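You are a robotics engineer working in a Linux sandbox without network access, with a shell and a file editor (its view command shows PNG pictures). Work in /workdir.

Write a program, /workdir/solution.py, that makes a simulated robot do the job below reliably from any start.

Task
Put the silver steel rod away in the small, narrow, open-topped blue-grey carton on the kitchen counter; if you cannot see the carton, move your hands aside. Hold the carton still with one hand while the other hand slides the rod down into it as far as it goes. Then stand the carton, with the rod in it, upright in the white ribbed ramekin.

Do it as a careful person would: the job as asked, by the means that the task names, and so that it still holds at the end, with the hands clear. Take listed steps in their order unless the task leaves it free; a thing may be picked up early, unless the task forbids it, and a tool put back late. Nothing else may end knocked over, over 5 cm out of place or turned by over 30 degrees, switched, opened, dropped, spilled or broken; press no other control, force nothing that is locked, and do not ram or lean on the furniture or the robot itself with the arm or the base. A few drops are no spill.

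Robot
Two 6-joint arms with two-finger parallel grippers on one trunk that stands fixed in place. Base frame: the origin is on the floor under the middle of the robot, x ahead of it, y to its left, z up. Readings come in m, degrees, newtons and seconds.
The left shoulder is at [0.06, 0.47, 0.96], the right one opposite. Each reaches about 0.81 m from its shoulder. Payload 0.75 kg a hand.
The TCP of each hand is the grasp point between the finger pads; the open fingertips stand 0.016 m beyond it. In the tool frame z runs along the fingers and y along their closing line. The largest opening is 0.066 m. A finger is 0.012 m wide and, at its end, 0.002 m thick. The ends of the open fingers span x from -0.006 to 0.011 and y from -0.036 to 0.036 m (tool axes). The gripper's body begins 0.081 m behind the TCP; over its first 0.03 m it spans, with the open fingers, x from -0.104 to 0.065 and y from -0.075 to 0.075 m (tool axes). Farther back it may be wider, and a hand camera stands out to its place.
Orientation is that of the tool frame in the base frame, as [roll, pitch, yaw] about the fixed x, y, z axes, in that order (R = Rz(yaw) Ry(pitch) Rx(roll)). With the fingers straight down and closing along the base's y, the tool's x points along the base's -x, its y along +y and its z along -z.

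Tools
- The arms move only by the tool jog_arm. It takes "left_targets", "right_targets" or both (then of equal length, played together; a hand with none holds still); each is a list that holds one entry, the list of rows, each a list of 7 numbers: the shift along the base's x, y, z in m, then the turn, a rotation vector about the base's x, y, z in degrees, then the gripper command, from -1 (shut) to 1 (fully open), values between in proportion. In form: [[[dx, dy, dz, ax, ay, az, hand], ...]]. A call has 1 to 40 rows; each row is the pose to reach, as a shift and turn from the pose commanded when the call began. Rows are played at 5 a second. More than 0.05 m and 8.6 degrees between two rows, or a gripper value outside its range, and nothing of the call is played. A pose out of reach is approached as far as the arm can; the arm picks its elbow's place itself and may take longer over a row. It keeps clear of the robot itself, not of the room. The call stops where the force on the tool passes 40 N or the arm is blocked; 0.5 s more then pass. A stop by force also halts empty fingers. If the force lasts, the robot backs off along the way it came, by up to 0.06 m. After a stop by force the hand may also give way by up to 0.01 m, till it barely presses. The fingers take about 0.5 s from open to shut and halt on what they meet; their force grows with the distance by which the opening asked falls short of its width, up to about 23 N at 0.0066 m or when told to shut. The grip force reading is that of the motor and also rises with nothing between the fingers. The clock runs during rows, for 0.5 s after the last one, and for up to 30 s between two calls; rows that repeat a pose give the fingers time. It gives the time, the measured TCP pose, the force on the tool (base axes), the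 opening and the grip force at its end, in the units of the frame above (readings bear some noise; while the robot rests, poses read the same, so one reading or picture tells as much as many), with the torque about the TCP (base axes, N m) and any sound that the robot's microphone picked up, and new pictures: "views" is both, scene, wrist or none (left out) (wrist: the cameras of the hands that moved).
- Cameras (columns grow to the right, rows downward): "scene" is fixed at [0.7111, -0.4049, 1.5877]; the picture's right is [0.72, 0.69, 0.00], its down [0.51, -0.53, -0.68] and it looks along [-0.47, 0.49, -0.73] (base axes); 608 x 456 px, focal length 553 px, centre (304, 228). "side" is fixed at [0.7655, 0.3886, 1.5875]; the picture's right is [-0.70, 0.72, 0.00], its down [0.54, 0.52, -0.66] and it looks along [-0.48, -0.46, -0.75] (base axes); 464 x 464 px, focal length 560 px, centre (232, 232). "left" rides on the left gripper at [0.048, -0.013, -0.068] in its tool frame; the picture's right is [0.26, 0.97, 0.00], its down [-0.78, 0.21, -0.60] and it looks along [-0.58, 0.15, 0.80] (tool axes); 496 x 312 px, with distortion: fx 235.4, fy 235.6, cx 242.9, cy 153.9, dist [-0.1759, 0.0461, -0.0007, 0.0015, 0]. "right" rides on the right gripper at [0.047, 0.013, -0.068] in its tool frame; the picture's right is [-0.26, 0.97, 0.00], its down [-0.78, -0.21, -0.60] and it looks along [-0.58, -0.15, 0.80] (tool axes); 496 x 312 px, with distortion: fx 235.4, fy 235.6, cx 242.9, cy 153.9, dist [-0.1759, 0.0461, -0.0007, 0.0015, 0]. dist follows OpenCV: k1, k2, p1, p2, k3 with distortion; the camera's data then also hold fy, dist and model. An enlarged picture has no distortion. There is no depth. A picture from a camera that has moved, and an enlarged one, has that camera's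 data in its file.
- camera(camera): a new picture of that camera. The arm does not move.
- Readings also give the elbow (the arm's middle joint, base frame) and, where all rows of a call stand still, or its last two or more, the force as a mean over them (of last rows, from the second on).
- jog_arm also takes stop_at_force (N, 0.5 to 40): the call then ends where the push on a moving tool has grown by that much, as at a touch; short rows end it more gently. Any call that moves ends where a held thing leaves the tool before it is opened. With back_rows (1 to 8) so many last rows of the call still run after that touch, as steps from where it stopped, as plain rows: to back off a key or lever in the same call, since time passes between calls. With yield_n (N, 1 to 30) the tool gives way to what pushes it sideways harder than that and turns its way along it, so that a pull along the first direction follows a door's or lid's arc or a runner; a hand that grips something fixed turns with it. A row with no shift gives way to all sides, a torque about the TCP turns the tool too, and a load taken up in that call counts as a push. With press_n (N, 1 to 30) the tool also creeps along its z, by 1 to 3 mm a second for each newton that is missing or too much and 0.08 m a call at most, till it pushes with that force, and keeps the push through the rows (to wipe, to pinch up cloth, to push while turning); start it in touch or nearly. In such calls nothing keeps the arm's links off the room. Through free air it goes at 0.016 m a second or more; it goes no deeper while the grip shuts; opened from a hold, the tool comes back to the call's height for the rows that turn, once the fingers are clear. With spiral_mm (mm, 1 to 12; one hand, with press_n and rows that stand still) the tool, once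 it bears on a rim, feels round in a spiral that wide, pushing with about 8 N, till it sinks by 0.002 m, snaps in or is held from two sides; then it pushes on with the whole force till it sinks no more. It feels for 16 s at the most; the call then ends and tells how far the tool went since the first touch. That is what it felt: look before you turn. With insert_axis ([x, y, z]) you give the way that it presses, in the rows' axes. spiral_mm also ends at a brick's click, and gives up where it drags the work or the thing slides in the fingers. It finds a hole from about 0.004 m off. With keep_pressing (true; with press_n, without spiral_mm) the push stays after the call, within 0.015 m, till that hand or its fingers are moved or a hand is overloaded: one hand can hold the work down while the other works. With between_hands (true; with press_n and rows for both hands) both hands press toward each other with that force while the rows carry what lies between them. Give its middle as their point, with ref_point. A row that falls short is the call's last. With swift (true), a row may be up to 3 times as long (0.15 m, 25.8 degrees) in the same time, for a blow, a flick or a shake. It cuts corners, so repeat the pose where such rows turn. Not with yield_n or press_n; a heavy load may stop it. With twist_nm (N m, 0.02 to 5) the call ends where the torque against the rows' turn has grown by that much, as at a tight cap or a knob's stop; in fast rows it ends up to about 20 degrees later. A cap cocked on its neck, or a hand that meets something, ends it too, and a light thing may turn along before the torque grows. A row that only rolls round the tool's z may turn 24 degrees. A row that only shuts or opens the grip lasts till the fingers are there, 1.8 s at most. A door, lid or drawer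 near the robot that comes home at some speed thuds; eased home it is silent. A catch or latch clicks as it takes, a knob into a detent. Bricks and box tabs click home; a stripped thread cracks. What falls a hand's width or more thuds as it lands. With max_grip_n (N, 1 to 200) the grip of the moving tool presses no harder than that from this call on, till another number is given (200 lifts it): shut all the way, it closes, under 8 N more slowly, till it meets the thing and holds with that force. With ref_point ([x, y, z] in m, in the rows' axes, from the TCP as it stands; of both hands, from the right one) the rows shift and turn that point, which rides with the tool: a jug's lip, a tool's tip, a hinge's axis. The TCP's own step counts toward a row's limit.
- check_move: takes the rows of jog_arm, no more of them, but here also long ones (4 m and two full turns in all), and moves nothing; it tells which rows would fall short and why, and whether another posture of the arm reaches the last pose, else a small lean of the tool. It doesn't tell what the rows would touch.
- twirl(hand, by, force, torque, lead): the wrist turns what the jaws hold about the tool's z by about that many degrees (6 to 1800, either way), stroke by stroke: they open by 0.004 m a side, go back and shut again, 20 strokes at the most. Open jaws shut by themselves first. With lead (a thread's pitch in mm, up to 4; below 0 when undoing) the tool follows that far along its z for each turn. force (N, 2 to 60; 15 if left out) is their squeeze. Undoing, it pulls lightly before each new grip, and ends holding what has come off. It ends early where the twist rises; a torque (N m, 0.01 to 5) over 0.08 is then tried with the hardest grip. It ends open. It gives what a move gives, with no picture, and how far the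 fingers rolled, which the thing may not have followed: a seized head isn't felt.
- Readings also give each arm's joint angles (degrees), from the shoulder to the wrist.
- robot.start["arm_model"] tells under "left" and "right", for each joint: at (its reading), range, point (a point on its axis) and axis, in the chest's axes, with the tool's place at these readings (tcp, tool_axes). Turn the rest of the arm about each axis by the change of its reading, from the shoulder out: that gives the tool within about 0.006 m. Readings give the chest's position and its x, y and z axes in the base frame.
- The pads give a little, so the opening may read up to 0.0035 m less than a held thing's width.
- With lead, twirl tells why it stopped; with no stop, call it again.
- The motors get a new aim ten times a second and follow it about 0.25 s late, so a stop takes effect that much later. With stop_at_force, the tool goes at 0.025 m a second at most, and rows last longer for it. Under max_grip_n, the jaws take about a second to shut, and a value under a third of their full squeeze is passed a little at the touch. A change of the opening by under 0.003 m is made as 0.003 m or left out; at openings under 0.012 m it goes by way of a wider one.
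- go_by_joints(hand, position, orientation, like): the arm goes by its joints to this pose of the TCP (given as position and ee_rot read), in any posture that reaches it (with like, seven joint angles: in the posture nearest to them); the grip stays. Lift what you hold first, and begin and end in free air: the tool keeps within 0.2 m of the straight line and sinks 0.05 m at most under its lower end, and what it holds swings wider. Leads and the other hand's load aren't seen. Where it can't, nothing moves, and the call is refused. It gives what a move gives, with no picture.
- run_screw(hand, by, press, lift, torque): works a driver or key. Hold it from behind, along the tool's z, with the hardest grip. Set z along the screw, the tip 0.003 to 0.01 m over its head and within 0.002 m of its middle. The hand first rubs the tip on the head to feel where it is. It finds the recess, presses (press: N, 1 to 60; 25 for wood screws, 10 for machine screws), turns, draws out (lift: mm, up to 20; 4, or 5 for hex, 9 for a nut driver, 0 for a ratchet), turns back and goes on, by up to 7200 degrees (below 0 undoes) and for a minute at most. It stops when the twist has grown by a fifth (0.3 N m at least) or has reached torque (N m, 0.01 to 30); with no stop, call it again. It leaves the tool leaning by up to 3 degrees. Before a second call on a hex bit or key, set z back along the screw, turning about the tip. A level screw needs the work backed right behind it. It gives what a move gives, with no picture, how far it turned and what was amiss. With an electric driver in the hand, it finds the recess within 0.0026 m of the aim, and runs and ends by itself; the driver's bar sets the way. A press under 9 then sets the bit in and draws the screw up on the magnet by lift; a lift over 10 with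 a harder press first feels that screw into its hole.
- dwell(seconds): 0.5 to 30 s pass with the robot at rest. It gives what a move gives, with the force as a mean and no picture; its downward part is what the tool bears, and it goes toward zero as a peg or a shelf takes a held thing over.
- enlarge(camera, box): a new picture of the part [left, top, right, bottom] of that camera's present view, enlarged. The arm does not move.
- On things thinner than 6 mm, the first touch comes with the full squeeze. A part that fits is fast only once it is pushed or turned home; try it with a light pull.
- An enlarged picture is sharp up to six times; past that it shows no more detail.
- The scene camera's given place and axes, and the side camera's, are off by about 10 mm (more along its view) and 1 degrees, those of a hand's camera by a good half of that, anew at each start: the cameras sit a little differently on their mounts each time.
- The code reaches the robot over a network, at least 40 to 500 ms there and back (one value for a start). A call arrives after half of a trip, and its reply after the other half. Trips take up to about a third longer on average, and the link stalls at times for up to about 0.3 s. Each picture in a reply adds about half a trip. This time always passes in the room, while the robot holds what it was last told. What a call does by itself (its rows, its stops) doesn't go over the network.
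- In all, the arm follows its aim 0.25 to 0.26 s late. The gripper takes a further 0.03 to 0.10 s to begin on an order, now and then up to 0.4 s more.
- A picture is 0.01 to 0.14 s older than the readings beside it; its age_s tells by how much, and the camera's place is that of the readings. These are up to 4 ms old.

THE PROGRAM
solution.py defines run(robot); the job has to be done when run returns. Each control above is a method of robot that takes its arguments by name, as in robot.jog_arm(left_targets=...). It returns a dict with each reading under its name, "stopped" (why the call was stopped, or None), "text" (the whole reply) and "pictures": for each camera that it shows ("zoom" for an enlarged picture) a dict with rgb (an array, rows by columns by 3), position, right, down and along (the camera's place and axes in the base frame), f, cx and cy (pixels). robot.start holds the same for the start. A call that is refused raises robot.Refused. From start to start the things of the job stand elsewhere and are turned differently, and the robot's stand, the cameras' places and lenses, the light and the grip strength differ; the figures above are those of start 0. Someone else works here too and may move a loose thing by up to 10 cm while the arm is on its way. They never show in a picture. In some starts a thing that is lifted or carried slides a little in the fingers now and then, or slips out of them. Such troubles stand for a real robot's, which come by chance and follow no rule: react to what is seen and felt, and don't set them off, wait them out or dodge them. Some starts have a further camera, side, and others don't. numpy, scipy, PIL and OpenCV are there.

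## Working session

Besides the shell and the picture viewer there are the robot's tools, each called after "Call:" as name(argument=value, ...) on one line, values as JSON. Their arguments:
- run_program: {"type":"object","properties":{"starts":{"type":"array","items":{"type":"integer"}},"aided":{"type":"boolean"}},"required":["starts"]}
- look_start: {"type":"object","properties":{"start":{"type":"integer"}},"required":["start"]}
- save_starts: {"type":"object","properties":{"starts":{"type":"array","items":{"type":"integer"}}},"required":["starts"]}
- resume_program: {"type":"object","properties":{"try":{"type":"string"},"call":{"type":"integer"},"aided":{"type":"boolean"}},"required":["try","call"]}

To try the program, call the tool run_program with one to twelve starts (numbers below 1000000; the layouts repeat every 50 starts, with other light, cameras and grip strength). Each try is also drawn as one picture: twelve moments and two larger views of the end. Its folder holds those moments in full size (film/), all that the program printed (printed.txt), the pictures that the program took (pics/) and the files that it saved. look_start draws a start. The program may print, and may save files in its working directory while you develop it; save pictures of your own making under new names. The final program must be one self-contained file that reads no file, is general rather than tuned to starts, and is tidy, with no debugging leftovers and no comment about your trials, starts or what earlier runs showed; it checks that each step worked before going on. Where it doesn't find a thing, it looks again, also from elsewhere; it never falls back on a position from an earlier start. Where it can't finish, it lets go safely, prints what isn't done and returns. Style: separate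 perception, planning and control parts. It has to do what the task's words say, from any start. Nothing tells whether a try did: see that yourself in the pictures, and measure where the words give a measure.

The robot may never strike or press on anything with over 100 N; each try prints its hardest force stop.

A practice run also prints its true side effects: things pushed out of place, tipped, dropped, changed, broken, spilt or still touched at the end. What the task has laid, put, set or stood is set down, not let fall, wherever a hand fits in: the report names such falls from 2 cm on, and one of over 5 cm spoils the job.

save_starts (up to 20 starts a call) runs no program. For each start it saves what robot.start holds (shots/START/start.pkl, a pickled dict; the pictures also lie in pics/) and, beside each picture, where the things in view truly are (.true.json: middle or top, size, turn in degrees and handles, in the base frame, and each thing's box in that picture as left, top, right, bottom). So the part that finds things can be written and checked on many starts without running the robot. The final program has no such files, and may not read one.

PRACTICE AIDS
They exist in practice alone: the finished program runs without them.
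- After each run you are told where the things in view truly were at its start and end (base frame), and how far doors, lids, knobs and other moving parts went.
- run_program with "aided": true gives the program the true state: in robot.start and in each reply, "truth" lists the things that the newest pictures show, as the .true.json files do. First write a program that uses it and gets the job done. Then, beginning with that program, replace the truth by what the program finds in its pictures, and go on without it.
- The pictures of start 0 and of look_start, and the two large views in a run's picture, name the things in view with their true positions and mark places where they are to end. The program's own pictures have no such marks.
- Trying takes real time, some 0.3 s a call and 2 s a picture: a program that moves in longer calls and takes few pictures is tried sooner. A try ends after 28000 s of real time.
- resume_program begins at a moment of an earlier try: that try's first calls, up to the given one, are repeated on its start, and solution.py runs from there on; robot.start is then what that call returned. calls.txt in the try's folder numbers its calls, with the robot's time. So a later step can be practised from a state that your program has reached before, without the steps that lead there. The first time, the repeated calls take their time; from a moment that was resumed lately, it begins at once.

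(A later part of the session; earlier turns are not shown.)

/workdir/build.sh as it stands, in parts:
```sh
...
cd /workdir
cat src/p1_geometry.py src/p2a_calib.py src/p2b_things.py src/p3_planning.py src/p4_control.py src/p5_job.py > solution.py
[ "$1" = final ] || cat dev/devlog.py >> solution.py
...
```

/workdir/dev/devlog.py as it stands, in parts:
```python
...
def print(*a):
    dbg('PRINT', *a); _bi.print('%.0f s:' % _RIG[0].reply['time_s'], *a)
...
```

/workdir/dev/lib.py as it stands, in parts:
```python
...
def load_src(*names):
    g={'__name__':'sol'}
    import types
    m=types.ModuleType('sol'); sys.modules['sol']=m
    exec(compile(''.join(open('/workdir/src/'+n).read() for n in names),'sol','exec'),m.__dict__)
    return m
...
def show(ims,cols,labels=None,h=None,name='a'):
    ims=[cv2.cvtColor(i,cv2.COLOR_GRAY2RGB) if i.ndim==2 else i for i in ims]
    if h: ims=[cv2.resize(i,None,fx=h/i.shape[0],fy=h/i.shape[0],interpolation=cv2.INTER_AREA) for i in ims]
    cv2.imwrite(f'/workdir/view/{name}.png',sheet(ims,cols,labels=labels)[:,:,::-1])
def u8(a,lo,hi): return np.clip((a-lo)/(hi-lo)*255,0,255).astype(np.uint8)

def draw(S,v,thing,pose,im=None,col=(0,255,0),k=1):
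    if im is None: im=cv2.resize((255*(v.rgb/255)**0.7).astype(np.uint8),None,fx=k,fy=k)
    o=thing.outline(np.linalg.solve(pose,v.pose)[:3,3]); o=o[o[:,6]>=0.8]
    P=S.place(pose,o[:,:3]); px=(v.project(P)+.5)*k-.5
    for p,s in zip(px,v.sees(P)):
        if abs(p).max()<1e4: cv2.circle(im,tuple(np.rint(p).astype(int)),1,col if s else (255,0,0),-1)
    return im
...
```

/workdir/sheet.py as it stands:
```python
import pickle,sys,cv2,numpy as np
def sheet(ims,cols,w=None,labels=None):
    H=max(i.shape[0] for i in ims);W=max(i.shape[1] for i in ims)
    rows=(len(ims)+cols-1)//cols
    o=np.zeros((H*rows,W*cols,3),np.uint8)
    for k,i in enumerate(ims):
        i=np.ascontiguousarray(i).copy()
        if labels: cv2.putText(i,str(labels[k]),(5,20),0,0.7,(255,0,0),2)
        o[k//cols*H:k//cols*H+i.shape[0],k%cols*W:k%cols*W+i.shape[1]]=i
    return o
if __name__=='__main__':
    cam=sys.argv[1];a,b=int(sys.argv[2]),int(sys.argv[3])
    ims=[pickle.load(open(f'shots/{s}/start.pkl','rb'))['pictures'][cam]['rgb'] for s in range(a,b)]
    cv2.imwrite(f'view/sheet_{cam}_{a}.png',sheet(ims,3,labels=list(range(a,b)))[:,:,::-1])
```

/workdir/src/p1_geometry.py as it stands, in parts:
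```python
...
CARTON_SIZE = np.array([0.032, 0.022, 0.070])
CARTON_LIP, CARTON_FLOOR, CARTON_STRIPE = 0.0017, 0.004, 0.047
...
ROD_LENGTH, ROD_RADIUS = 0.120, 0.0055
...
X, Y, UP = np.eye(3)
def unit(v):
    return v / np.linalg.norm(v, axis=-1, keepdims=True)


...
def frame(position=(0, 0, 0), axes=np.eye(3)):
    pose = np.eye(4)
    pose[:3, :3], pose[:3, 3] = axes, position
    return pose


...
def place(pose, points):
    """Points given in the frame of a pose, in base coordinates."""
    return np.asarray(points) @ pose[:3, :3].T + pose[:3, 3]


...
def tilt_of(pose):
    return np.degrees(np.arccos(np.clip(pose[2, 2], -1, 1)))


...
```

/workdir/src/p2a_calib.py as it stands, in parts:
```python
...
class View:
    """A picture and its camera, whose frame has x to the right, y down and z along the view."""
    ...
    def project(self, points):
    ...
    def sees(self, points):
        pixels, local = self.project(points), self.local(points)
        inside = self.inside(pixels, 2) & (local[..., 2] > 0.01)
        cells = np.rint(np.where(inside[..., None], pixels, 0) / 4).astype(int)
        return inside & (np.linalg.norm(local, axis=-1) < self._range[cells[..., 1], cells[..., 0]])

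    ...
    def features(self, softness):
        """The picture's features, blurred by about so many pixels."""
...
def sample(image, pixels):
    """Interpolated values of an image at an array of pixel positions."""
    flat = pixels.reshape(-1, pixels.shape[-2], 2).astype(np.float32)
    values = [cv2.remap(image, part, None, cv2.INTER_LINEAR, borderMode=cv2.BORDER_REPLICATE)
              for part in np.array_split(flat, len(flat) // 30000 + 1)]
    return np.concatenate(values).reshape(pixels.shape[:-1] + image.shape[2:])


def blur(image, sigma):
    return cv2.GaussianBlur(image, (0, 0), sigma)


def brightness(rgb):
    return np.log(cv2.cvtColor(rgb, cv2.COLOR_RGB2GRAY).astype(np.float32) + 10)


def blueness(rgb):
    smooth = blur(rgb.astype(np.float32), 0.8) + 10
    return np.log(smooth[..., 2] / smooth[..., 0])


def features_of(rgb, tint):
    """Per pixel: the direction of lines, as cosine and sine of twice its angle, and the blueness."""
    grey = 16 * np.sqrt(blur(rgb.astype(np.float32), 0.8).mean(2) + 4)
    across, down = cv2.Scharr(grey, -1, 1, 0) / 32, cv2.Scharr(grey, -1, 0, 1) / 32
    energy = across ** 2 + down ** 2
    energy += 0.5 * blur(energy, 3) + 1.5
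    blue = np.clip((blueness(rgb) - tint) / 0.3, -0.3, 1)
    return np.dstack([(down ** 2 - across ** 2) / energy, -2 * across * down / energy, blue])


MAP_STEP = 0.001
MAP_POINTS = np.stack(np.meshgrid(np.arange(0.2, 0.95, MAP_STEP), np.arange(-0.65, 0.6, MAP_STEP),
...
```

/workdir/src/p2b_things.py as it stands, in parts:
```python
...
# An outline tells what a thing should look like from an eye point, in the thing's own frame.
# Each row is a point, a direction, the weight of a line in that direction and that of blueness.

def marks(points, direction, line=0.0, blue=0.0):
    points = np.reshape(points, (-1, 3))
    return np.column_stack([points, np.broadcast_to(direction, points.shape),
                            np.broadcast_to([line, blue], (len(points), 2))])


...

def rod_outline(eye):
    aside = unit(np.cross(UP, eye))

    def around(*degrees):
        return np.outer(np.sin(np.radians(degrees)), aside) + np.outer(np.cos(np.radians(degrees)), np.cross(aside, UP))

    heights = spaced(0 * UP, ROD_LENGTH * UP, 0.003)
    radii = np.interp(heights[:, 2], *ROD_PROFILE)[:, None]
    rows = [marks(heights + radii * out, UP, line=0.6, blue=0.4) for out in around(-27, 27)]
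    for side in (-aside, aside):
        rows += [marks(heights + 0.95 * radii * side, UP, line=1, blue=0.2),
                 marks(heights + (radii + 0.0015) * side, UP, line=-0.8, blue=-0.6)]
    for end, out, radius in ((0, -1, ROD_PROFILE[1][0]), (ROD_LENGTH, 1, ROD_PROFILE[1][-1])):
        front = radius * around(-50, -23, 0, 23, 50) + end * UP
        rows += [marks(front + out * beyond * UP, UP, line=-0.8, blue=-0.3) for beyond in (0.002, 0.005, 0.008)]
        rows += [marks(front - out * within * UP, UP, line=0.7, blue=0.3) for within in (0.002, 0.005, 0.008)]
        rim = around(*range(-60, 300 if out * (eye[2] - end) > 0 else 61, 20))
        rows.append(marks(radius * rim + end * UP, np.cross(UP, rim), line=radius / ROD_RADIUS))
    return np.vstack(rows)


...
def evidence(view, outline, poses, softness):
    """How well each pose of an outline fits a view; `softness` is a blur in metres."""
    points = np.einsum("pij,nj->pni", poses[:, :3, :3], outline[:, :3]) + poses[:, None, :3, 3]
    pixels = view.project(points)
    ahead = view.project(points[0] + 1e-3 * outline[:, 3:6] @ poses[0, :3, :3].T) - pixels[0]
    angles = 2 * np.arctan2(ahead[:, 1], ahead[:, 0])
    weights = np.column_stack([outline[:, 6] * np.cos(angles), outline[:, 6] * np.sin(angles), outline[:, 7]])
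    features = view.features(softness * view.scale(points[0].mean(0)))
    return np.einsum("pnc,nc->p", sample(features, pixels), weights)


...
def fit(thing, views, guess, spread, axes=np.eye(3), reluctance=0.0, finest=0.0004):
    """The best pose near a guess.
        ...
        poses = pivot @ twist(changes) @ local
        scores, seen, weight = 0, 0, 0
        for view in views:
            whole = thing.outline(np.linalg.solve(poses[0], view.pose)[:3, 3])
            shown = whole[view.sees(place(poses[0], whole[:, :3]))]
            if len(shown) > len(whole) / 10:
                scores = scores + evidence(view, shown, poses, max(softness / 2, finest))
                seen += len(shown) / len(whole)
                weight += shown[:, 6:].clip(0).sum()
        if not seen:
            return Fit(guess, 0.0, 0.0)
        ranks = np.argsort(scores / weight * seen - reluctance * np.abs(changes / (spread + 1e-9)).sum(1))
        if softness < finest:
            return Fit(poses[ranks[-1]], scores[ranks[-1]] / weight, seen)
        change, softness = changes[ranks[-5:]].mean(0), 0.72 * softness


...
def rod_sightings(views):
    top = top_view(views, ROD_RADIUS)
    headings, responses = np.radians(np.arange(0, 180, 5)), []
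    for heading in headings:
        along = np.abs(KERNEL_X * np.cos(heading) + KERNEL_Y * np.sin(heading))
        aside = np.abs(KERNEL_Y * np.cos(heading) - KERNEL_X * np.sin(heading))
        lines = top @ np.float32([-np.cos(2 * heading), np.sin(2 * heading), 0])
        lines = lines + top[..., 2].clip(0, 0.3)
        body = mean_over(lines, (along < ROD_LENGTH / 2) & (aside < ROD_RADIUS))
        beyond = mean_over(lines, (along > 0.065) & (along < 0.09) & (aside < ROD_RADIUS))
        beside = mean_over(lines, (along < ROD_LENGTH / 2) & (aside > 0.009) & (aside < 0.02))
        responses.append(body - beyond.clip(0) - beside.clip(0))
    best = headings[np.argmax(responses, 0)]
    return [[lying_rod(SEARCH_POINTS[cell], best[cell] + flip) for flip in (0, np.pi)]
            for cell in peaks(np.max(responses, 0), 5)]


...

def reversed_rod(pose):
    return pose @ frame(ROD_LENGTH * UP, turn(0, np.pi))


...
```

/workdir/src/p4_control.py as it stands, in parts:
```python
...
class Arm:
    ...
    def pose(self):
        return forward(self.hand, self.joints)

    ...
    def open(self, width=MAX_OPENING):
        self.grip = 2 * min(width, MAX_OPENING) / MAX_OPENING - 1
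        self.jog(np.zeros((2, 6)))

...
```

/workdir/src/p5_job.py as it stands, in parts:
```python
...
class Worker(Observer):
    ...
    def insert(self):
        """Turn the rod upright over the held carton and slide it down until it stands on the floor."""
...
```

```bash
cd /workdir && for s in 5 6; do echo == $s; grep -E 'fit .* ramekin|PRINT' runs/013_start$s/dbg.txt | grep -v 'fit search' | sed -E 's/  +/ /g; s/ z \[[^]]*\]//' | cut -c1-140 | head -14; done; grep -E 'fit examine rod' runs/013_start5/dbg.txt | sed -E 's/  +/ /g' | cut -c1-170 | tail -12
```

```text
== 5
 96.1 fit examine ramekin [14] q 0.48 seen 1.00 m 0.37 mid [ 0.4518 -0.156 0.913 ] yaw 0 d [ 0.4 -0.2 0. ] [0. 0. 0.] TRUE [-0. 5. -0.] -126
 96.1 fit examine ramekin [15] q 0.48 seen 1.00 m 0.37 mid [ 0.4518 -0.1559 0.913 ] yaw 0 d [ 3.7 10.4 0. ] [0. 0. 0.] TRUE [-0. 5. -0.] -12
 166.5 fit examine ramekin [32] q 0.48 seen 1.00 m 0.37 mid [ 0.4518 -0.156 0.913 ] yaw 0 d [0. 0. 0.] [0. 0. 0.] TRUE [-0. 5. -0.] -126.0 0
 269.2 fit examine ramekin [61] q 0.46 seen 1.00 m 0.35 mid [ 0.4526 -0.1565 0.913 ] yaw 0 d [ 0.8 -0.5 0. ] [0. 0. 0.] TRUE [ 1. 5. -0.] -1
 272.9 fit confirm ramekin [64, 65] q 0.46 seen 1.00 m 0.35 mid [ 0.4524 -0.1564 0.913 ] yaw 0 d [-0.1 0.1 0. ] [0. 0. 0.] TRUE [ 0. 5. -0.]
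 280.9 fit confirm ramekin [68, 69] q 0.29 seen 0.27 m 0.14 mid [ 0.4561 -0.1553 0.913 ] yaw 0 d [3.6 1.1 0. ] [0. 0. 0.] TRUE [ 4. 6. -0.] 
 280.9 fit examine ramekin [71] q 0.00 seen 0.00 m 0.00 mid [ 0.4524 -0.1564 0.913 ] yaw 0 d [0. 0. 0.] [0. 0. 0.] TRUE [ 0. 5. -0.] -126.0 
 280.9 fit examine ramekin [72] q 0.10 seen 0.77 m 0.08 mid [ 0.272 -0.1339 0.913 ] yaw 0 d [ 0.2 -10.3 0. ] [0. 0. 0.] TRUE [-180. 27. -0.]
 280.9 fit examine ramekin [73] q 0.12 seen 0.96 m 0.09 mid [ 0.2711 -0.0869 0.913 ] yaw 0 d [-0.4 -0.1 0. ] [0. 0. 0.] TRUE [-181. 74. -0.]
 280.9 fit examine ramekin [75] q 0.00 seen 0.00 m 0.00 mid [ 0.4524 -0.1564 0.913 ] yaw 0 d [0. 0. 0.] [0. 0. 0.] TRUE [ 0. 5. -0.] -126.0 
 280.9 fit examine ramekin [76] q 0.11 seen 0.78 m 0.08 mid [ 0.272 -0.1336 0.913 ] yaw 0 d [ 0.3 -9.8 0. ] [0. 0. 0.] TRUE [-180. 27. -0.] 
 280.9 fit examine ramekin [77] q 0.12 seen 0.96 m 0.09 mid [ 0.2711 -0.0869 0.913 ] yaw 0 d [-0.3 -2.1 0. ] [0. 0. 0.] TRUE [-181. 74. -0.]
 280.9 PRINT Trouble: the ramekin is not to be seen.
 322.5 fit examine ramekin [79] q 0.48 seen 1.00 m 0.37 mid [ 0.4518 -0.156 0.913 ] yaw 0 d [-0.7 0.4 0. ] [0. 0. 0.] TRUE [-0. 5. -0.] -126
== 6
 96.8 fit examine ramekin [14] q 0.36 seen 1.00 m 0.28 mid [ 0.4966 -0.1669 0.913 ] yaw 0 d [0.7 1.2 0. ] [0. 0. 0.] TRUE [ 2. 3. -0.] -144.
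 96.8 fit examine ramekin [15] q 0.36 seen 1.00 m 0.28 mid [ 0.4961 -0.1673 0.913 ] yaw 0 d [0.2 0.7 0. ] [0. 0. 0.] TRUE [ 1. 3. -0.] -144.
 166.3 fit examine ramekin [34] q 0.36 seen 1.00 m 0.28 mid [ 0.496 -0.1675 0.913 ] yaw 0 d [-0.1 -0.2 0. ] [0. 0. 0.] TRUE [ 1. 2. -0.] -14
 271.2 fit examine ramekin [63] q 0.43 seen 0.43 m 0.25 mid [ 0.497 -0.1679 0.913 ] yaw 0 d [ 1. -0.4 0. ] [0. 0. 0.] TRUE [ 2. 2. -0.] -144
 274.5 fit confirm ramekin [66, 67] q 0.38 seen 0.21 m 0.16 mid [ 0.4973 -0.1673 0.913 ] yaw 0 d [0.3 0.6 0. ] [0. 0. 0.] TRUE [ 2. 3. -0.] 
 274.5 fit examine ramekin [69] q 0.38 seen 0.21 m 0.16 mid [ 0.4974 -0.1674 0.913 ] yaw 0 d [0.3 0.5 0. ] [0. 0. 0.] TRUE [ 2. 3. -0.] -144
 274.5 fit examine ramekin [70] q 0.09 seen 1.00 m 0.07 mid [0.2807 0.1594 0.913 ] yaw 0 d [-0.2 -0.3 0. ] [0. 0. 0.] TRUE [-214. 329. -0.] 
 274.5 fit examine ramekin [71] q 0.09 seen 0.99 m 0.07 mid [0.2777 0.2811 0.913 ] yaw 0 d [5.3 0.8 0. ] [0. 0. 0.] TRUE [-217. 451. -0.] -1
 274.5 fit examine ramekin [73] q 0.38 seen 0.21 m 0.16 mid [ 0.4972 -0.1672 0.913 ] yaw 0 d [0.2 0.7 0. ] [0. 0. 0.] TRUE [ 2. 3. -0.] -144
 274.5 fit examine ramekin [74] q 0.09 seen 1.00 m 0.07 mid [0.2811 0.1595 0.913 ] yaw 0 d [ 0.4 -0.4 0. ] [0. 0. 0.] TRUE [-214. 330. -0.] 
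 274.5 fit examine ramekin [75] q 0.14 seen 0.82 m 0.10 mid [ 0.361 -0.2834 0.913 ] yaw 0 d [2.7 2.5 0. ] [0. 0. 0.] TRUE [-134. -113. -0.] 
 274.5 PRINT Trouble: the ramekin is not to be seen.
 310.5 fit examine ramekin [77] q 0.36 seen 1.00 m 0.28 mid [ 0.497 -0.1671 0.913 ] yaw 0 d [-0.1 0.8 0. ] [0. 0. 0.] TRUE [ 2. 3. -0.] -144
 336.8 fit examine ramekin [87] q 0.42 seen 0.39 m 0.24 mid [ 0.497 -0.168 0.913] yaw 0 d [ 0.1 -0.9 0. ] [0. 0. 0.] TRUE [ 2. 2. -0.] -144.
 691.8 fit examine rod [150] q 0.29 seen 1.00 m 0.22 mid [ 0.2117 -0.4715 0.8955] z [-0.995 0.098 0. ] yaw 174 d [-23.7 -6.3 0. ] [ 0. 0. -8.7] TRUE [-264. -529. -58.] 15
 691.8 fit examine rod [150] q 0.28 seen 1.00 m 0.21 mid [ 0.2129 -0.4687 0.8955] z [ 0.999 -0.05 -0. ] yaw 177 d [-22.5 -3.5 0. ] [ 0. 0. -6.] TRUE [-263. -526. -58.] 15
 691.8 fit examine rod [166] q 0.20 seen 0.50 m 0.13 mid [0.4722 0.0697 0.9531] z [ 0.078 0.057 -0.995] yaw -102 d [-4.2 0.5 -0.9] [ 3.3 -4.5 -0. ] TRUE [-4. 13. -1.] 158
 691.8 fit examine rod [167] q 0.26 seen 0.46 m 0.16 mid [0.4833 0.092 0.8955] z [0.086 0.996 0. ] yaw 85 d [-3.8 1.8 0. ] [ 0. 0. -4.8] TRUE [ 7. 35. -58.] 158.0 172
 691.8 fit examine rod [167] q 0.22 seen 0.48 m 0.14 mid [0.4843 0.1083 0.8955] z [-0.034 -0.999 -0. ] yaw 88 d [-2.8 18.1 0. ] [-0. -0. -1.8] TRUE [ 8. 51. -58.] 158.0 1
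 691.8 fit examine rod [168] q 0.18 seen 0.50 m 0.11 mid [0.4848 0.109 0.8955] z [0.092 0.996 0. ] yaw 85 d [-2.5 -3.1 0. ] [-0. -0. -4.] TRUE [ 9. 52. -58.] 158.0 172
 691.8 fit examine rod [168] q 0.21 seen 0.47 m 0.13 mid [0.4839 0.1081 0.8955] z [-0.043 -0.999 -0. ] yaw 88 d [-3.4 -4. 0. ] [-0. -0. -1.2] TRUE [ 8. 51. -58.] 158.0 17
 789.5 fit examine rod [173, 170, 174, 182] q 0.12 seen 2.23 m 0.11 mid [0.4764 0.0677 0.9588] z [ 0.023 -0.015 -1. ] yaw -102 d [-0. -1.4 4.8] [-0.9 -1.3 -0. ] TRUE [ 0.
 789.5 fit examine rod [179, 175, 178, 183] q 0.13 seen 3.37 m 0.12 mid [ 0.6882 -0.3167 0.8955] z [ 0.295 -0.956 0. ] yaw -73 d [-6.5 -1.7 0. ] [ 0. -0. 8.4] TRUE [ 212.
 789.5 fit examine rod [179, 175, 178, 183] q 0.14 seen 3.43 m 0.13 mid [ 0.6809 -0.3091 0.8955] z [-0.187 0.982 -0. ] yaw -79 d [-13.8 6. 0. ] [-0. -0. 2.1] TRUE [ 205. 
 789.5 fit examine rod [179, 175, 178] q 0.15 seen 3.00 m 0.14 mid [ 0.7046 -0.3739 0.8955] z [-0.11 0.994 0. ] yaw 96 d [ 5.8 -1.8 0. ] [-0. -0. 9.8] TRUE [ 229. -431. -
 789.5 fit examine rod [179, 175, 178] q 0.14 seen 3.00 m 0.13 mid [ 0.7009 -0.3739 0.8955] z [ 0.191 -0.982 -0. ] yaw 101 d [ 2.1 -1.8 0. ] [ 0. -0. 14.4] TRUE [ 225. -4
```

```bash
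cd /workdir && cat >> dev/lib.py <<'EOF'

SRC=('p1_geometry.py','p2a_calib.py','p2b_things.py','p3_planning.py','p4_control.py','p5_job.py')
class Run:
    def __init__(s,S,r):
        s.S=S; s.name=os.path.basename(r); s.L=pickle.load(open((r if '/' in r else '/workdir/runs/'+r)+'/log.pkl','rb')); s.fits=s.L['fits']
        s.things={t.name:t for t in (S.CARTON,S.ROD,S.RAMEKIN)}
    def view(s,i,hidden=None):
        S=s.S; v=S.View.__new__(S.View); v.__dict__.update(s.L['views'][i]); v.rgb=cv2.imdecode(v.rgb,1); v._features={}
        if hidden is not None: v.hidden_by=hidden
        return v
    def views(s,f): return [s.view(i,h) for i,h in zip(f['views'],f['hidden'])]
def runs(S,pat): return (Run(S,r) for r in sorted(glob.glob('/workdir/runs/'+pat)) if os.path.exists(r+'/log.pkl'))
EOF
cat > dev/t25.py <<'EOF'
import sys; sys.path.insert(0,'dev')
from lib import *
S=load_src(*SRC); ims=[];lab=[]
for R in runs(S,'013_*'):
    F=[f for f in R.fits if f['thing']=='rod' and f['guess'][2,2]<-.9 and f['who'][0] in('examine','pack') and f['truth']['tilt']>150]
    for f in ([F[0],F[-1]] if R.name[-1]!='5' else F[:4]):
        v=R.views(f)[0]; ims.append(draw(S,v,S.ROD,f['pose'])); lab.append('%s %d q%.2f t%d'%(R.name[-2:],v.index,f['quality'],f['truth']['tilt']))
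show(ims,5,lab,h=300)
EOF
python dev/t25.py
```

```text
(no output)
```

View /workdir/view/a.png

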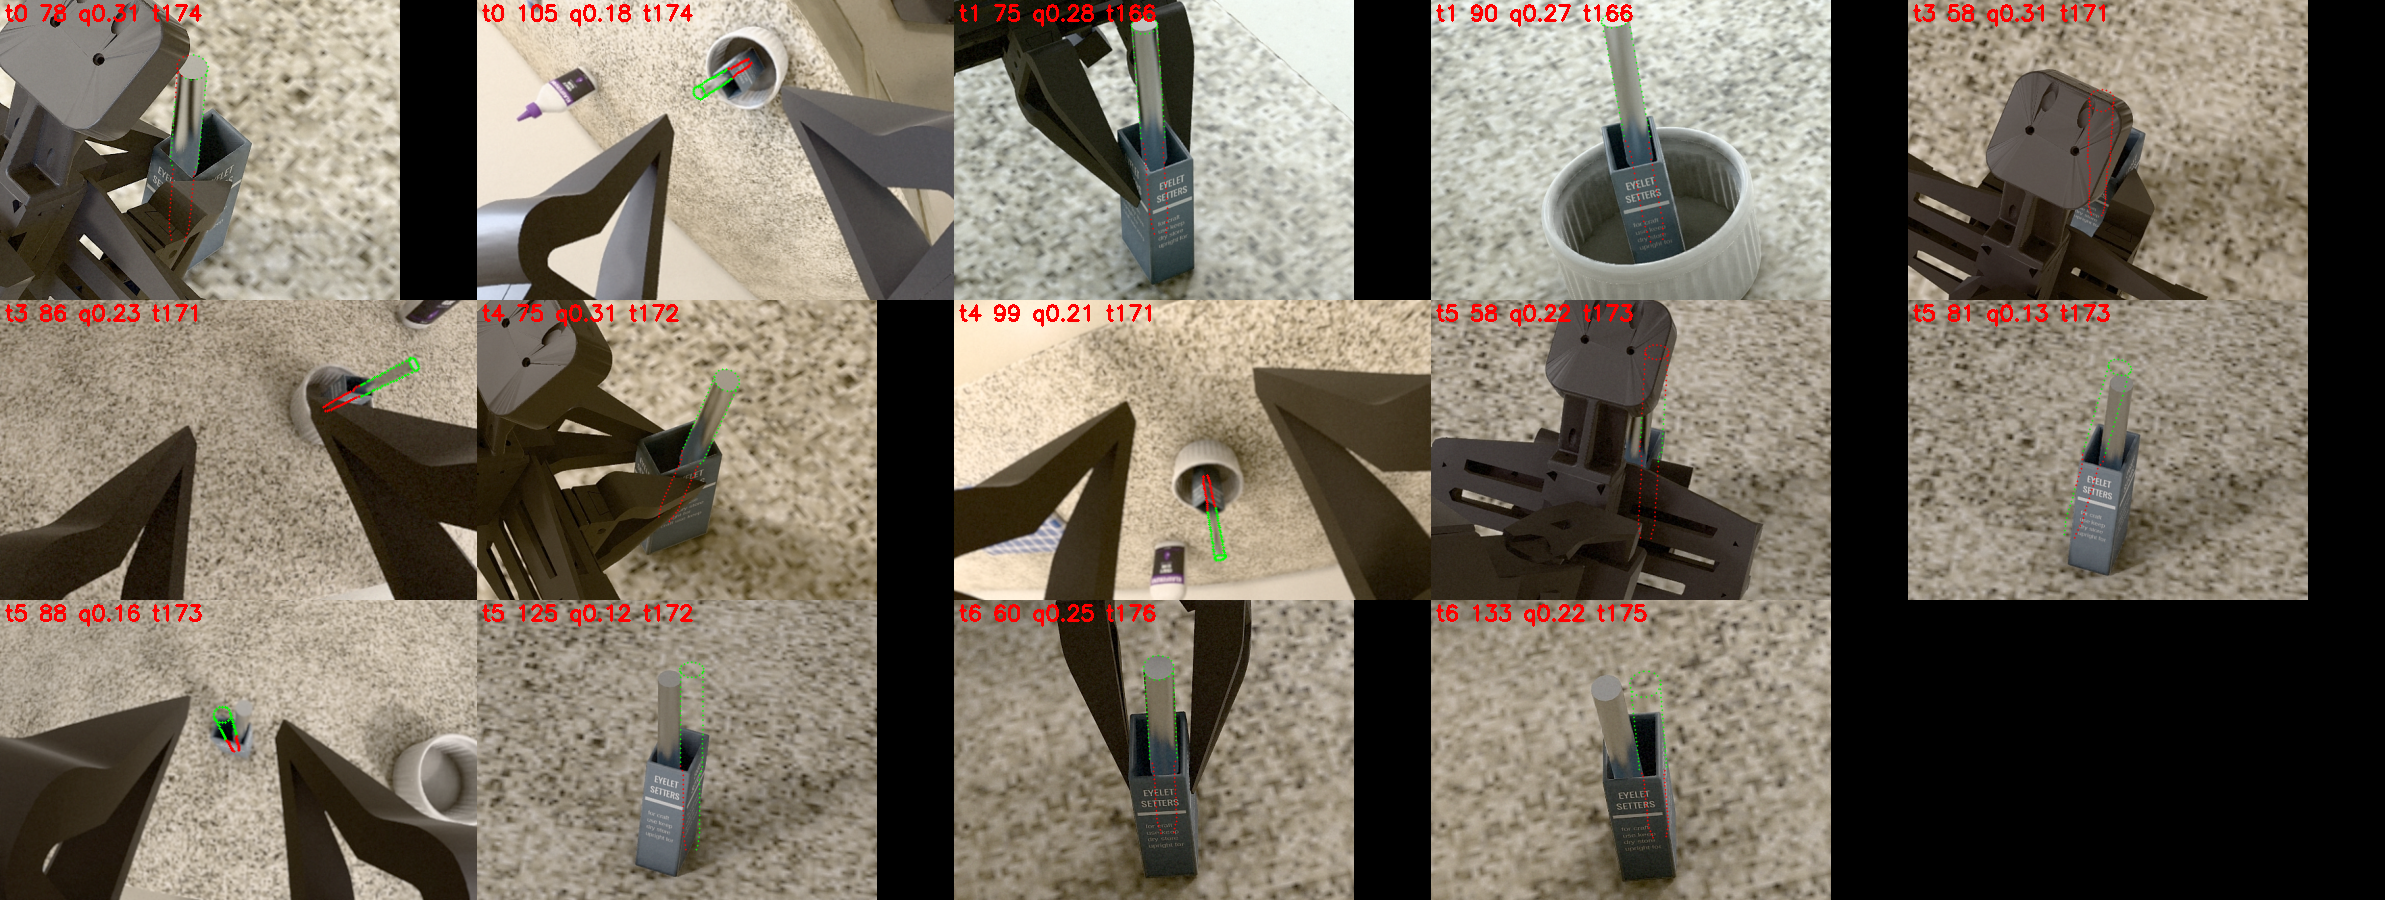

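```bash
cd /workdir && python - <<'EOF'
p='src/p2a_calib.py'; s=open(p).read()
a=s.index('def features_of'); b=s.index('MAP_STEP =')
s=s[:a]+'''def features_of(rgb, tint):
    """Per pixel: the direction of lines, as cosine and sine of twice its angle, blueness and busyness."""
    grey = 16 * np.sqrt(blur(rgb.astype(np.float32), 0.8).mean(2) + 4)
    across, down = cv2.Scharr(grey, -1, 1, 0) / 32, cv2.Scharr(grey, -1, 0, 1) / 32
    energy = across ** 2 + down ** 2
    norm = energy + 0.5 * blur(energy, 3) + 1.5
    blue = np.clip((blueness(rgb) - tint) / 0.3, -0.3, 1)
    return np.dstack([(down ** 2 - across ** 2) / norm, -2 * across * down / norm, blue, energy / norm])


'''+s[b:]
open(p,'w').write(s)
p='src/p2b_things.py'; s=open(p).read()
s=s.replace('''# Each row is a point, a direction, the weight of a line in that direction and that of blueness.

def marks(points, direction, line=0.0, blue=0.0):
    points = np.reshape(points, (-1, 3))
    return np.column_stack([points, np.broadcast_to(direction, points.shape),
                            np.broadcast_to([line, blue], (len(points), 2))])
''','''# Each row is a point, a direction and three weights: for a line in that direction, for blueness,
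# and for a picture that does not change along that direction.

def marks(points, direction, line=0.0, blue=0.0, even=0.0):
    points = np.reshape(points, (-1, 3))
    return np.column_stack([points, np.broadcast_to(direction, points.shape),
                            np.broadcast_to([line, blue, even], (len(points), 3))])
''')
s=s.replace('''    weights = np.column_stack([outline[:, 6] * np.cos(angles), outline[:, 6] * np.sin(angles), outline[:, 7]])
''','''    line, blue, even = outline[:, 6:].T
    weights = np.column_stack([(line + even) * np.cos(angles), (line + even) * np.sin(angles), blue, -even])
''')
s=s.replace("marks(heights + radii * out, UP, line=0.6, blue=0.4) for out in around(-27, 27)","marks(heights + radii * out, UP, line=0.5, blue=0.3, even=EV) for out in around(-35, 35)")
s=s.replace("marks(heights + (radii + 0.0015) * side, UP, line=-0.8, blue=-0.6)]","marks(heights + (radii + 0.0015) * side, UP, line=-0.6, blue=-0.5, even=-EV)]")
s=s.replace("line=-0.8, blue=-0.3) for beyond","line=-0.7, blue=-0.3, even=-0.5 * EV) for beyond")
s=s.replace("line=0.7, blue=0.3) for within","line=0.7, blue=0.3, even=0.5 * EV) for within")
s=s.replace("def rod_outline","EV = 1.0\ndef rod_outline")
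s=s.replace("weight += shown[:, 6:].clip(0).sum()","weight += shown[:, 6:8].clip(0).sum()")
s=s.replace("np.sin(2 * heading), 0])\n        lines = lines + top[..., 2].clip(0, 0.3)","np.sin(2 * heading), 0, 0])\n        lines = lines + top[..., 2].clip(0, 0.3)")
s=s.replace('''def reversed_rod(''','''def leaning_rods(carton):
    """The ways in which the rod may stand in the carton."""
    poses = []
    for foot, mouth, side in product((-0.008, 0, 0.008), (-0.007, 0, 0.007), (-0.002, 0.002)):
        tip = np.array([foot, -side, CARTON_FLOOR])
        down = unit(tip - [mouth, side, CARTON_SIZE[2]])
        across = unit(np.cross(Y, down))
        poses.append(carton @ frame(tip - ROD_LENGTH * down, np.column_stack([across, np.cross(down, across), down])))
    return poses


def reversed_rod(''')
open(p,'w').write(s)
EOF
cat > dev/t26.py <<'EOF'
import sys; sys.path.insert(0,'dev')
from lib import *
S=load_src(*SRC)
pat=sys.argv[1]
for R in runs(S,pat):
    carton=None; seen=set(); n=0
    for f in R.fits:
        if f['thing']=='carton' and f['quality']>.35 and f['who'][0]!='search': carton=f['pose']
        if f['thing']=='rod' and f['guess'][2,2]<-.9 and f['who'][0] in('examine','pack'):
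            V=R.views(f); key=(f['who'][0],len(V),f['truth']['tilt']//5,*np.round(carton[:2,3],2))
            if key in seen: continue
            seen.add(key); out=''
            for ev in (0,1.0):
                S.EV=ev; t=time.time()
                r=max((S.fit(S.ROD,V,g,[.0015,.0015,.001,.025,.025,0],reluctance=.004) for g in S.leaning_rods(carton)),key=lambda r:r.merit)
                out+=' | q %.2f s %.2f m %.2f tilt %.0f'%(r.quality,r.seen,r.merit,S.tilt_of(r.pose))
            print(R.name,f['who'][0],[v.name[0] for v in V],'IN ' if f['truth']['tilt']>150 else 'out',f['truth']['tilt'],out,'t %.1f'%(time.time()-t))
EOF
python dev/t26.py '013_*' | sort -k1,1 -s | awk '{print}' 
```

```text
013_start0 examine ['s'] out 90  | q 0.10 s 0.56 m 0.06 tilt 176 | q 0.20 s 0.55 m 0.13 tilt 174 t 0.5
013_start0 examine ['s'] out 90  | q 0.06 s 0.52 m 0.04 tilt 172 | q 0.10 s 0.56 m 0.07 tilt 177 t 0.6
013_start0 examine ['s'] out 90  | q 0.09 s 0.54 m 0.06 tilt 178 | q 0.17 s 0.53 m 0.11 tilt 165 t 0.5
013_start0 pack ['s', 'r'] IN  174  | q 0.31 s 0.96 m 0.24 tilt 174 | q 0.34 s 0.87 m 0.25 tilt 171 t 1.0
013_start0 examine ['s'] IN  174  | q 0.22 s 0.54 m 0.14 tilt 174 | q 0.31 s 0.54 m 0.20 tilt 173 t 0.6
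013_start0 examine ['r', 'l', 'l', 's'] IN  174  | q 0.21 s 2.00 m 0.19 tilt 175 | q 0.26 s 2.00 m 0.23 tilt 175 t 2.1
013_start1 examine ['s'] out 90  | q 0.08 s 0.54 m 0.05 tilt 166 | q 0.17 s 0.52 m 0.11 tilt 166 t 0.5
013_start1 examine ['s'] out 90  | q 0.11 s 0.66 m 0.08 tilt 172 | q 0.15 s 0.54 m 0.10 tilt 165 t 0.5
013_start1 pack ['s', 'r'] IN  166  | q 0.34 s 0.79 m 0.25 tilt 165 | q 0.38 s 0.79 m 0.27 tilt 165 t 0.9
013_start1 examine ['s'] IN  166  | q 0.29 s 0.50 m 0.18 tilt 167 | q 0.48 s 0.52 m 0.30 tilt 172 t 0.5
013_start3 examine ['s'] out 90  | q 0.14 s 0.67 m 0.10 tilt 169 | q 0.21 s 0.64 m 0.14 tilt 175 t 0.5
013_start3 examine ['s'] out 90  | q 0.15 s 0.52 m 0.09 tilt 177 | q 0.27 s 0.52 m 0.17 tilt 167 t 0.5
013_start3 pack ['s', 'r'] IN  171  | q 0.35 s 0.31 m 0.18 tilt 165 | q 0.31 s 0.62 m 0.21 tilt 176 t 0.6
013_start3 examine ['s'] IN  171  | q 0.30 s 0.54 m 0.19 tilt 172 | q 0.32 s 0.54 m 0.21 tilt 172 t 0.5
013_start3 examine ['r', 'r', 'r', 's'] IN  171  | q 0.26 s 2.20 m 0.23 tilt 170 | q 0.35 s 2.17 m 0.31 tilt 169 t 2.1
013_start4 examine ['s'] out 90  | q 0.13 s 0.56 m 0.08 tilt 174 | q 0.23 s 0.54 m 0.15 tilt 173 t 0.5
013_start4 examine ['s'] out 90  | q 0.10 s 0.53 m 0.06 tilt 177 | q 0.17 s 0.53 m 0.11 tilt 177 t 0.5
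013_start4 pack ['s', 'r'] IN  172  | q 0.30 s 0.95 m 0.23 tilt 172 | q 0.38 s 0.95 m 0.29 tilt 172 t 0.9
013_start4 examine ['s'] IN  171  | q 0.28 s 0.54 m 0.18 tilt 171 | q 0.25 s 0.54 m 0.16 tilt 174 t 0.5
013_start4 examine ['r', 'r', 'l', 's'] IN  171  | q 0.25 s 2.11 m 0.22 tilt 171 | q 0.30 s 2.12 m 0.26 tilt 176 t 1.9
013_start5 examine ['s'] out 90  | q 0.10 s 0.70 m 0.07 tilt 176 | q 0.16 s 0.79 m 0.11 tilt 173 t 0.5
013_start5 examine ['s'] out 90  | q 0.11 s 0.59 m 0.07 tilt 172 | q 0.17 s 0.57 m 0.11 tilt 172 t 0.5
013_start5 pack ['s', 'r'] IN  173  | q 0.28 s 0.59 m 0.18 tilt 173 | q 0.33 s 0.52 m 0.21 tilt 169 t 0.5
013_start5 examine ['s'] IN  173  | q 0.16 s 0.60 m 0.11 tilt 180 | q 0.32 s 0.50 m 0.20 tilt 174 t 0.5
013_start5 examine ['l', 'l', 'l', 's'] IN  173  | q 0.20 s 2.04 m 0.18 tilt 171 | q 0.31 s 2.02 m 0.27 tilt 170 t 2.0
013_start6 examine ['s'] out 90  | q 0.16 s 0.54 m 0.10 tilt 172 | q 0.36 s 0.54 m 0.23 tilt 168 t 0.5
013_start6 examine ['s'] out 90  | q 0.23 s 0.54 m 0.15 tilt 166 | q 0.36 s 0.53 m 0.23 tilt 165 t 0.5
013_start6 pack ['s', 'r'] IN  176  | q 0.23 s 1.10 m 0.18 tilt 174 | q 0.26 s 0.97 m 0.20 tilt 176 t 1.0
013_start6 examine ['s'] IN  174  | q 0.25 s 0.54 m 0.16 tilt 170 | q 0.36 s 0.54 m 0.23 tilt 167 t 0.5
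013_start6 examine ['s'] IN  175  | q 0.32 s 0.53 m 0.21 tilt 165 | q 0.39 s 0.54 m 0.25 tilt 165 t 0.5
```

```bash
cd /workdir && cat > dev/t27.py <<'EOF'
import sys; sys.path.insert(0,'dev')
from lib import *
S=load_src(*SRC); ims=[];lab=[]
for R in runs(S,'013_start[346]'):
    carton=None; seen=set()
    for f in R.fits:
        if f['thing']=='carton' and f['quality']>.35 and f['who'][0]!='search': carton=f['pose']
        if f['thing']=='rod' and f['guess'][2,2]<-.9 and f['who'][0]=='examine' and len(f['views'])==1:
            V=R.views(f); key=f['truth']['tilt']>150
            if key in seen: continue
            seen.add(key)
            r=max((S.fit(S.ROD,V,g,[.0015,.0015,.001,.025,.025,0],reluctance=.004) for g in S.leaning_rods(carton)),key=lambda r:r.merit)
            v=V[0]; F=v.features(1.5); x=slice(150,470)
            ims+=[draw(S,v,S.ROD,r.pose)[:,x],u8(F[...,3],0,.8)[:,x],u8(-F[...,0],-.6,.6)[:,x]]; lab+=['%s q%.2f'%(R.name[-2:],r.quality),'busy','vertical']
show(ims,6,lab)
EOF
python dev/t27.py
```

```text
(no output)
```

View /workdir/view/a.png

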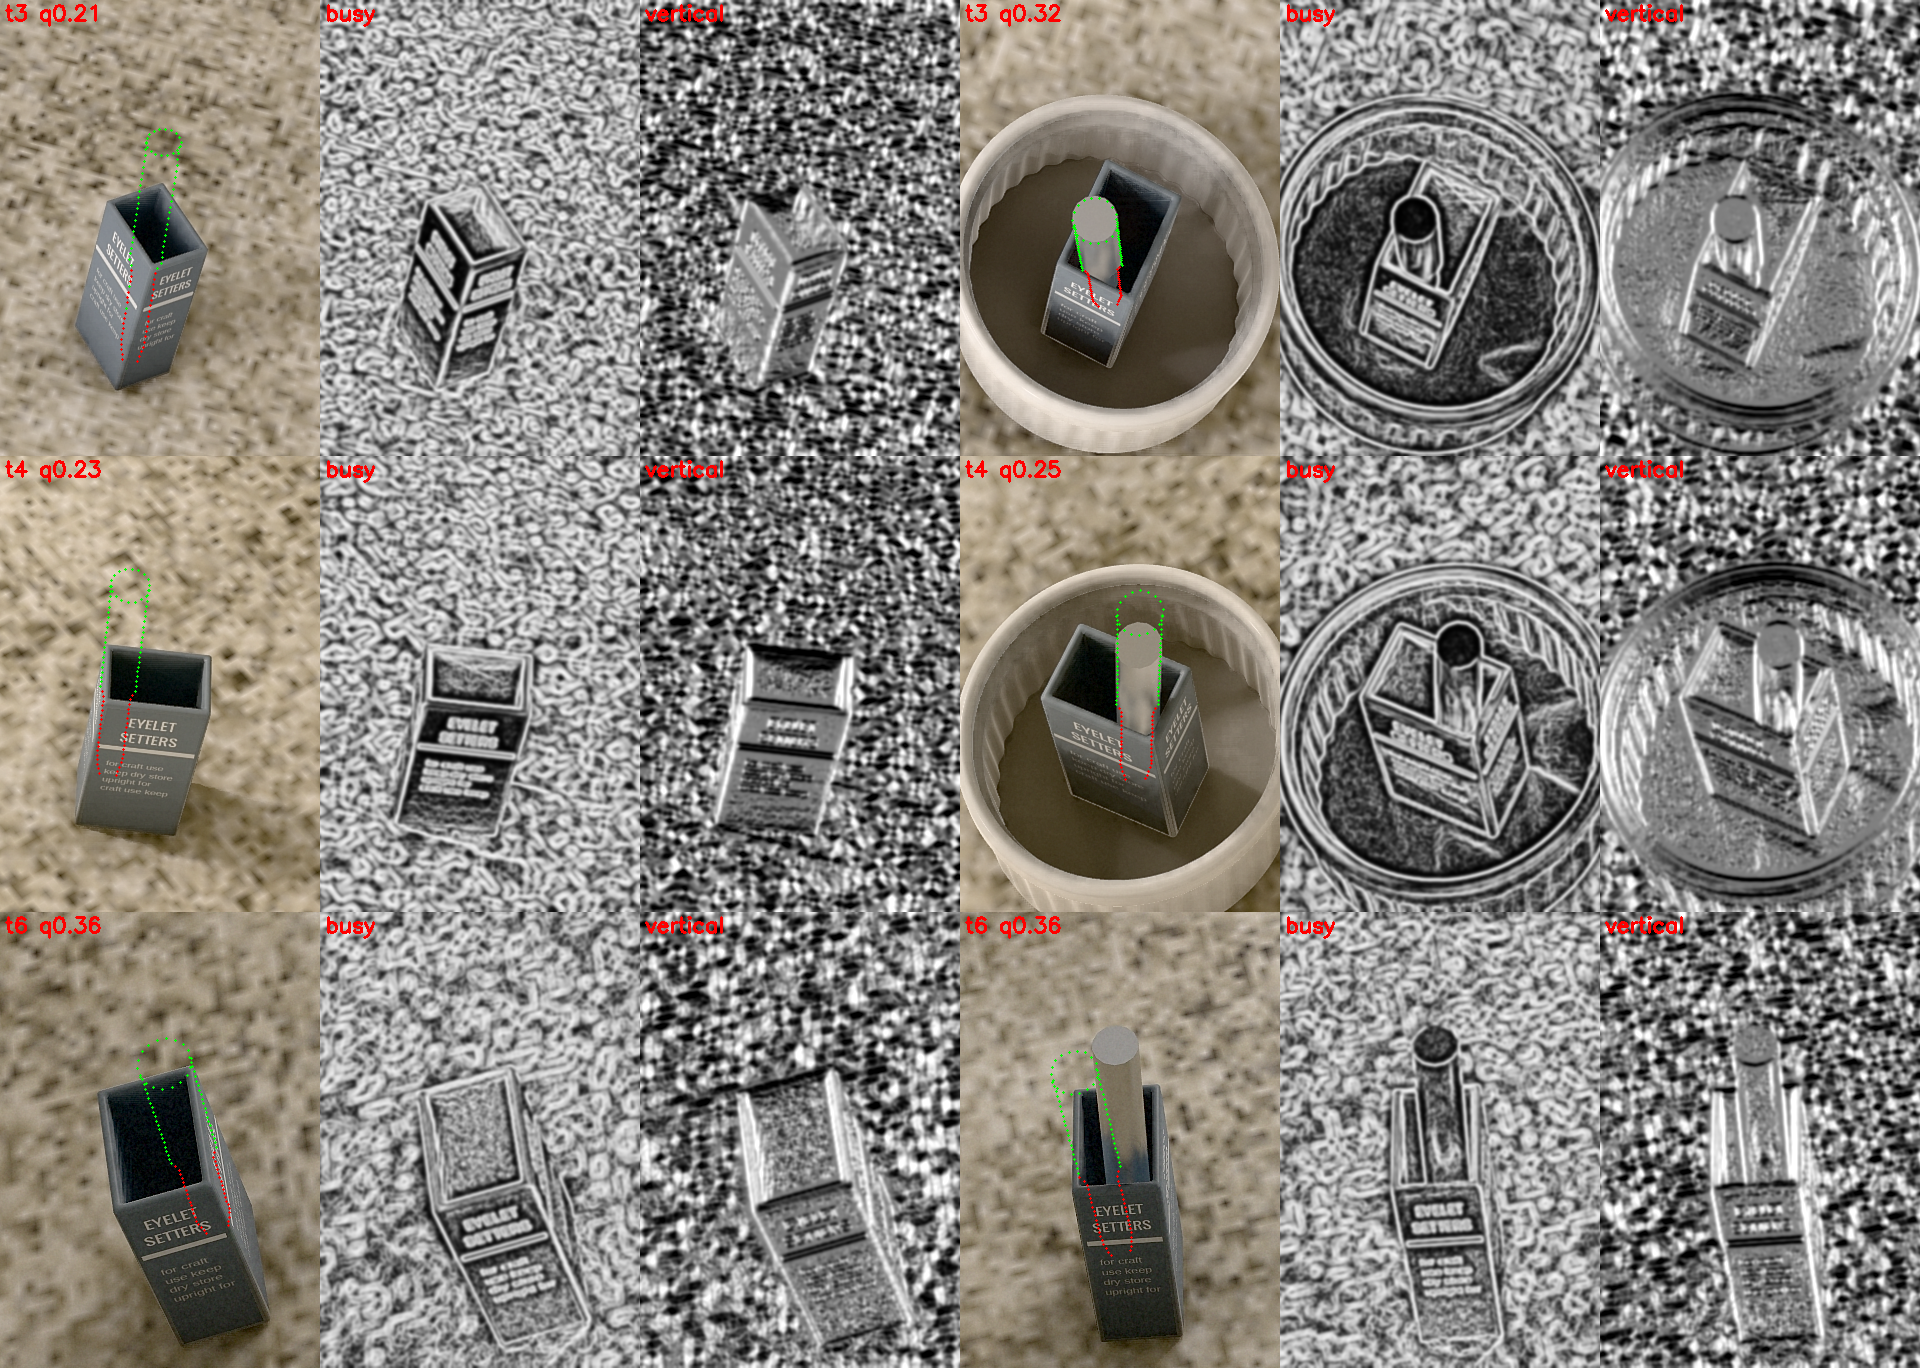

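```bash
cd /workdir && cat > dev/t28.py <<'EOF'
import sys; sys.path.insert(0,'dev')
from lib import *
S=load_src(*SRC)
G=np.stack(np.meshgrid(np.linspace(-.0125,.0125,13),np.linspace(-.0075,.0075,9),[.07]),-1).reshape(-1,3)
for R in runs(S,sys.argv[1]):
    rod=None; seen=set()
    for f in R.fits:
        if f['thing']=='carton' and f['quality']>.35 and f['who'][0]=='examine':
            for i in f['views']:
                v=R.view(i); P=S.place(f['pose'],G); m=v.sees(P)
                if m.mean()<.5: continue
                t={x['name']:x for x in v.truth}.get('eyelet setter'); inside=t is not None and t['tilt']>150
                key=(v.name,inside,*np.round(f['pose'][:2,3],2))
                if key in seen: continue
                seen.add(key)
                b=S.brightness(v.rgb); px=v.project(P)[m]
                val=S.sample(S.blur(b,1),px[None])[0]; ref=np.percentile(b,50); bl=S.sample(S.blueness(v.rgb),px[None])[0]-v.tint
                print('IN ' if inside else 'out',R.name,v.name,i,'rel',np.percentile(val-ref,[10,50,80,90]).round(2),'blue',np.percentile(bl,[10,20,50]).round(2),'elev %.0f'%np.degrees(np.arcsin(S.unit(v.pose[:3,3]-P[0])[2])))
EOF
python dev/t28.py '013_*' | sort
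```

```text
IN  013_start0 scene 92 rel [-2.36 -1.07 -0.68 -0.41] blue [0.26 0.3  0.41] elev 59
IN  013_start1 scene 89 rel [-2.37 -1.   -0.85 -0.65] blue [0.35 0.44 0.55] elev 41
IN  013_start3 scene 72 rel [-2.38 -1.61 -0.    0.12] blue [0.14 0.16 0.23] elev 74
IN  013_start4 scene 89 rel [-2.36 -1.57 -0.01  0.05] blue [0.11 0.12 0.19] elev 68
IN  013_start5 scene 80 rel [-2.04 -0.7  -0.32 -0.29] blue [-0.06 -0.04  0.19] elev 41
IN  013_start6 scene 78 rel [-2.3  -0.86 -0.37 -0.33] blue [-0.08 -0.06  0.25] elev 53
out 013_start0 scene 16 rel [-2.46 -1.68 -0.71 -0.56] blue [0.4  0.43 0.51] elev 51
out 013_start0 scene 37 rel [-2.38 -2.05 -0.64 -0.28] blue [0.32 0.37 0.51] elev 58
out 013_start0 scene 53 rel [-2.58 -1.89 -0.96 -0.6 ] blue [0.32 0.36 0.51] elev 53
out 013_start1 scene 16 rel [-2.37 -2.13 -1.69 -1.4 ] blue [0.53 0.61 0.71] elev 49
out 013_start1 scene 33 rel [-2.49 -2.21 -1.6  -1.4 ] blue [0.56 0.61 0.74] elev 45
out 013_start3 scene 16 rel [-2.47 -2.02 -0.93 -0.78] blue [0.39 0.42 0.51] elev 50
out 013_start3 scene 33 rel [-2.49 -2.32 -1.51 -0.89] blue [0.39 0.43 0.51] elev 58
out 013_start4 scene 16 rel [-2.56 -2.31 -1.7  -1.27] blue [0.3  0.36 0.44] elev 55
out 013_start4 scene 33 rel [-2.56 -2.34 -1.75 -1.29] blue [0.31 0.36 0.44] elev 58
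out 013_start5 scene 16 rel [-2.07 -0.96 -0.36 -0.29] blue [0.33 0.34 0.38] elev 35
out 013_start5 scene 33 rel [-2.34 -1.79 -0.89 -0.6 ] blue [0.37 0.39 0.46] elev 40
out 013_start6 scene 16 rel [-2.27 -2.13 -1.91 -1.64] blue [0.4  0.44 0.52] elev 58
out 013_start6 scene 35 rel [-2.4  -2.26 -2.06 -1.8 ] blue [0.41 0.45 0.54] elev 53
```

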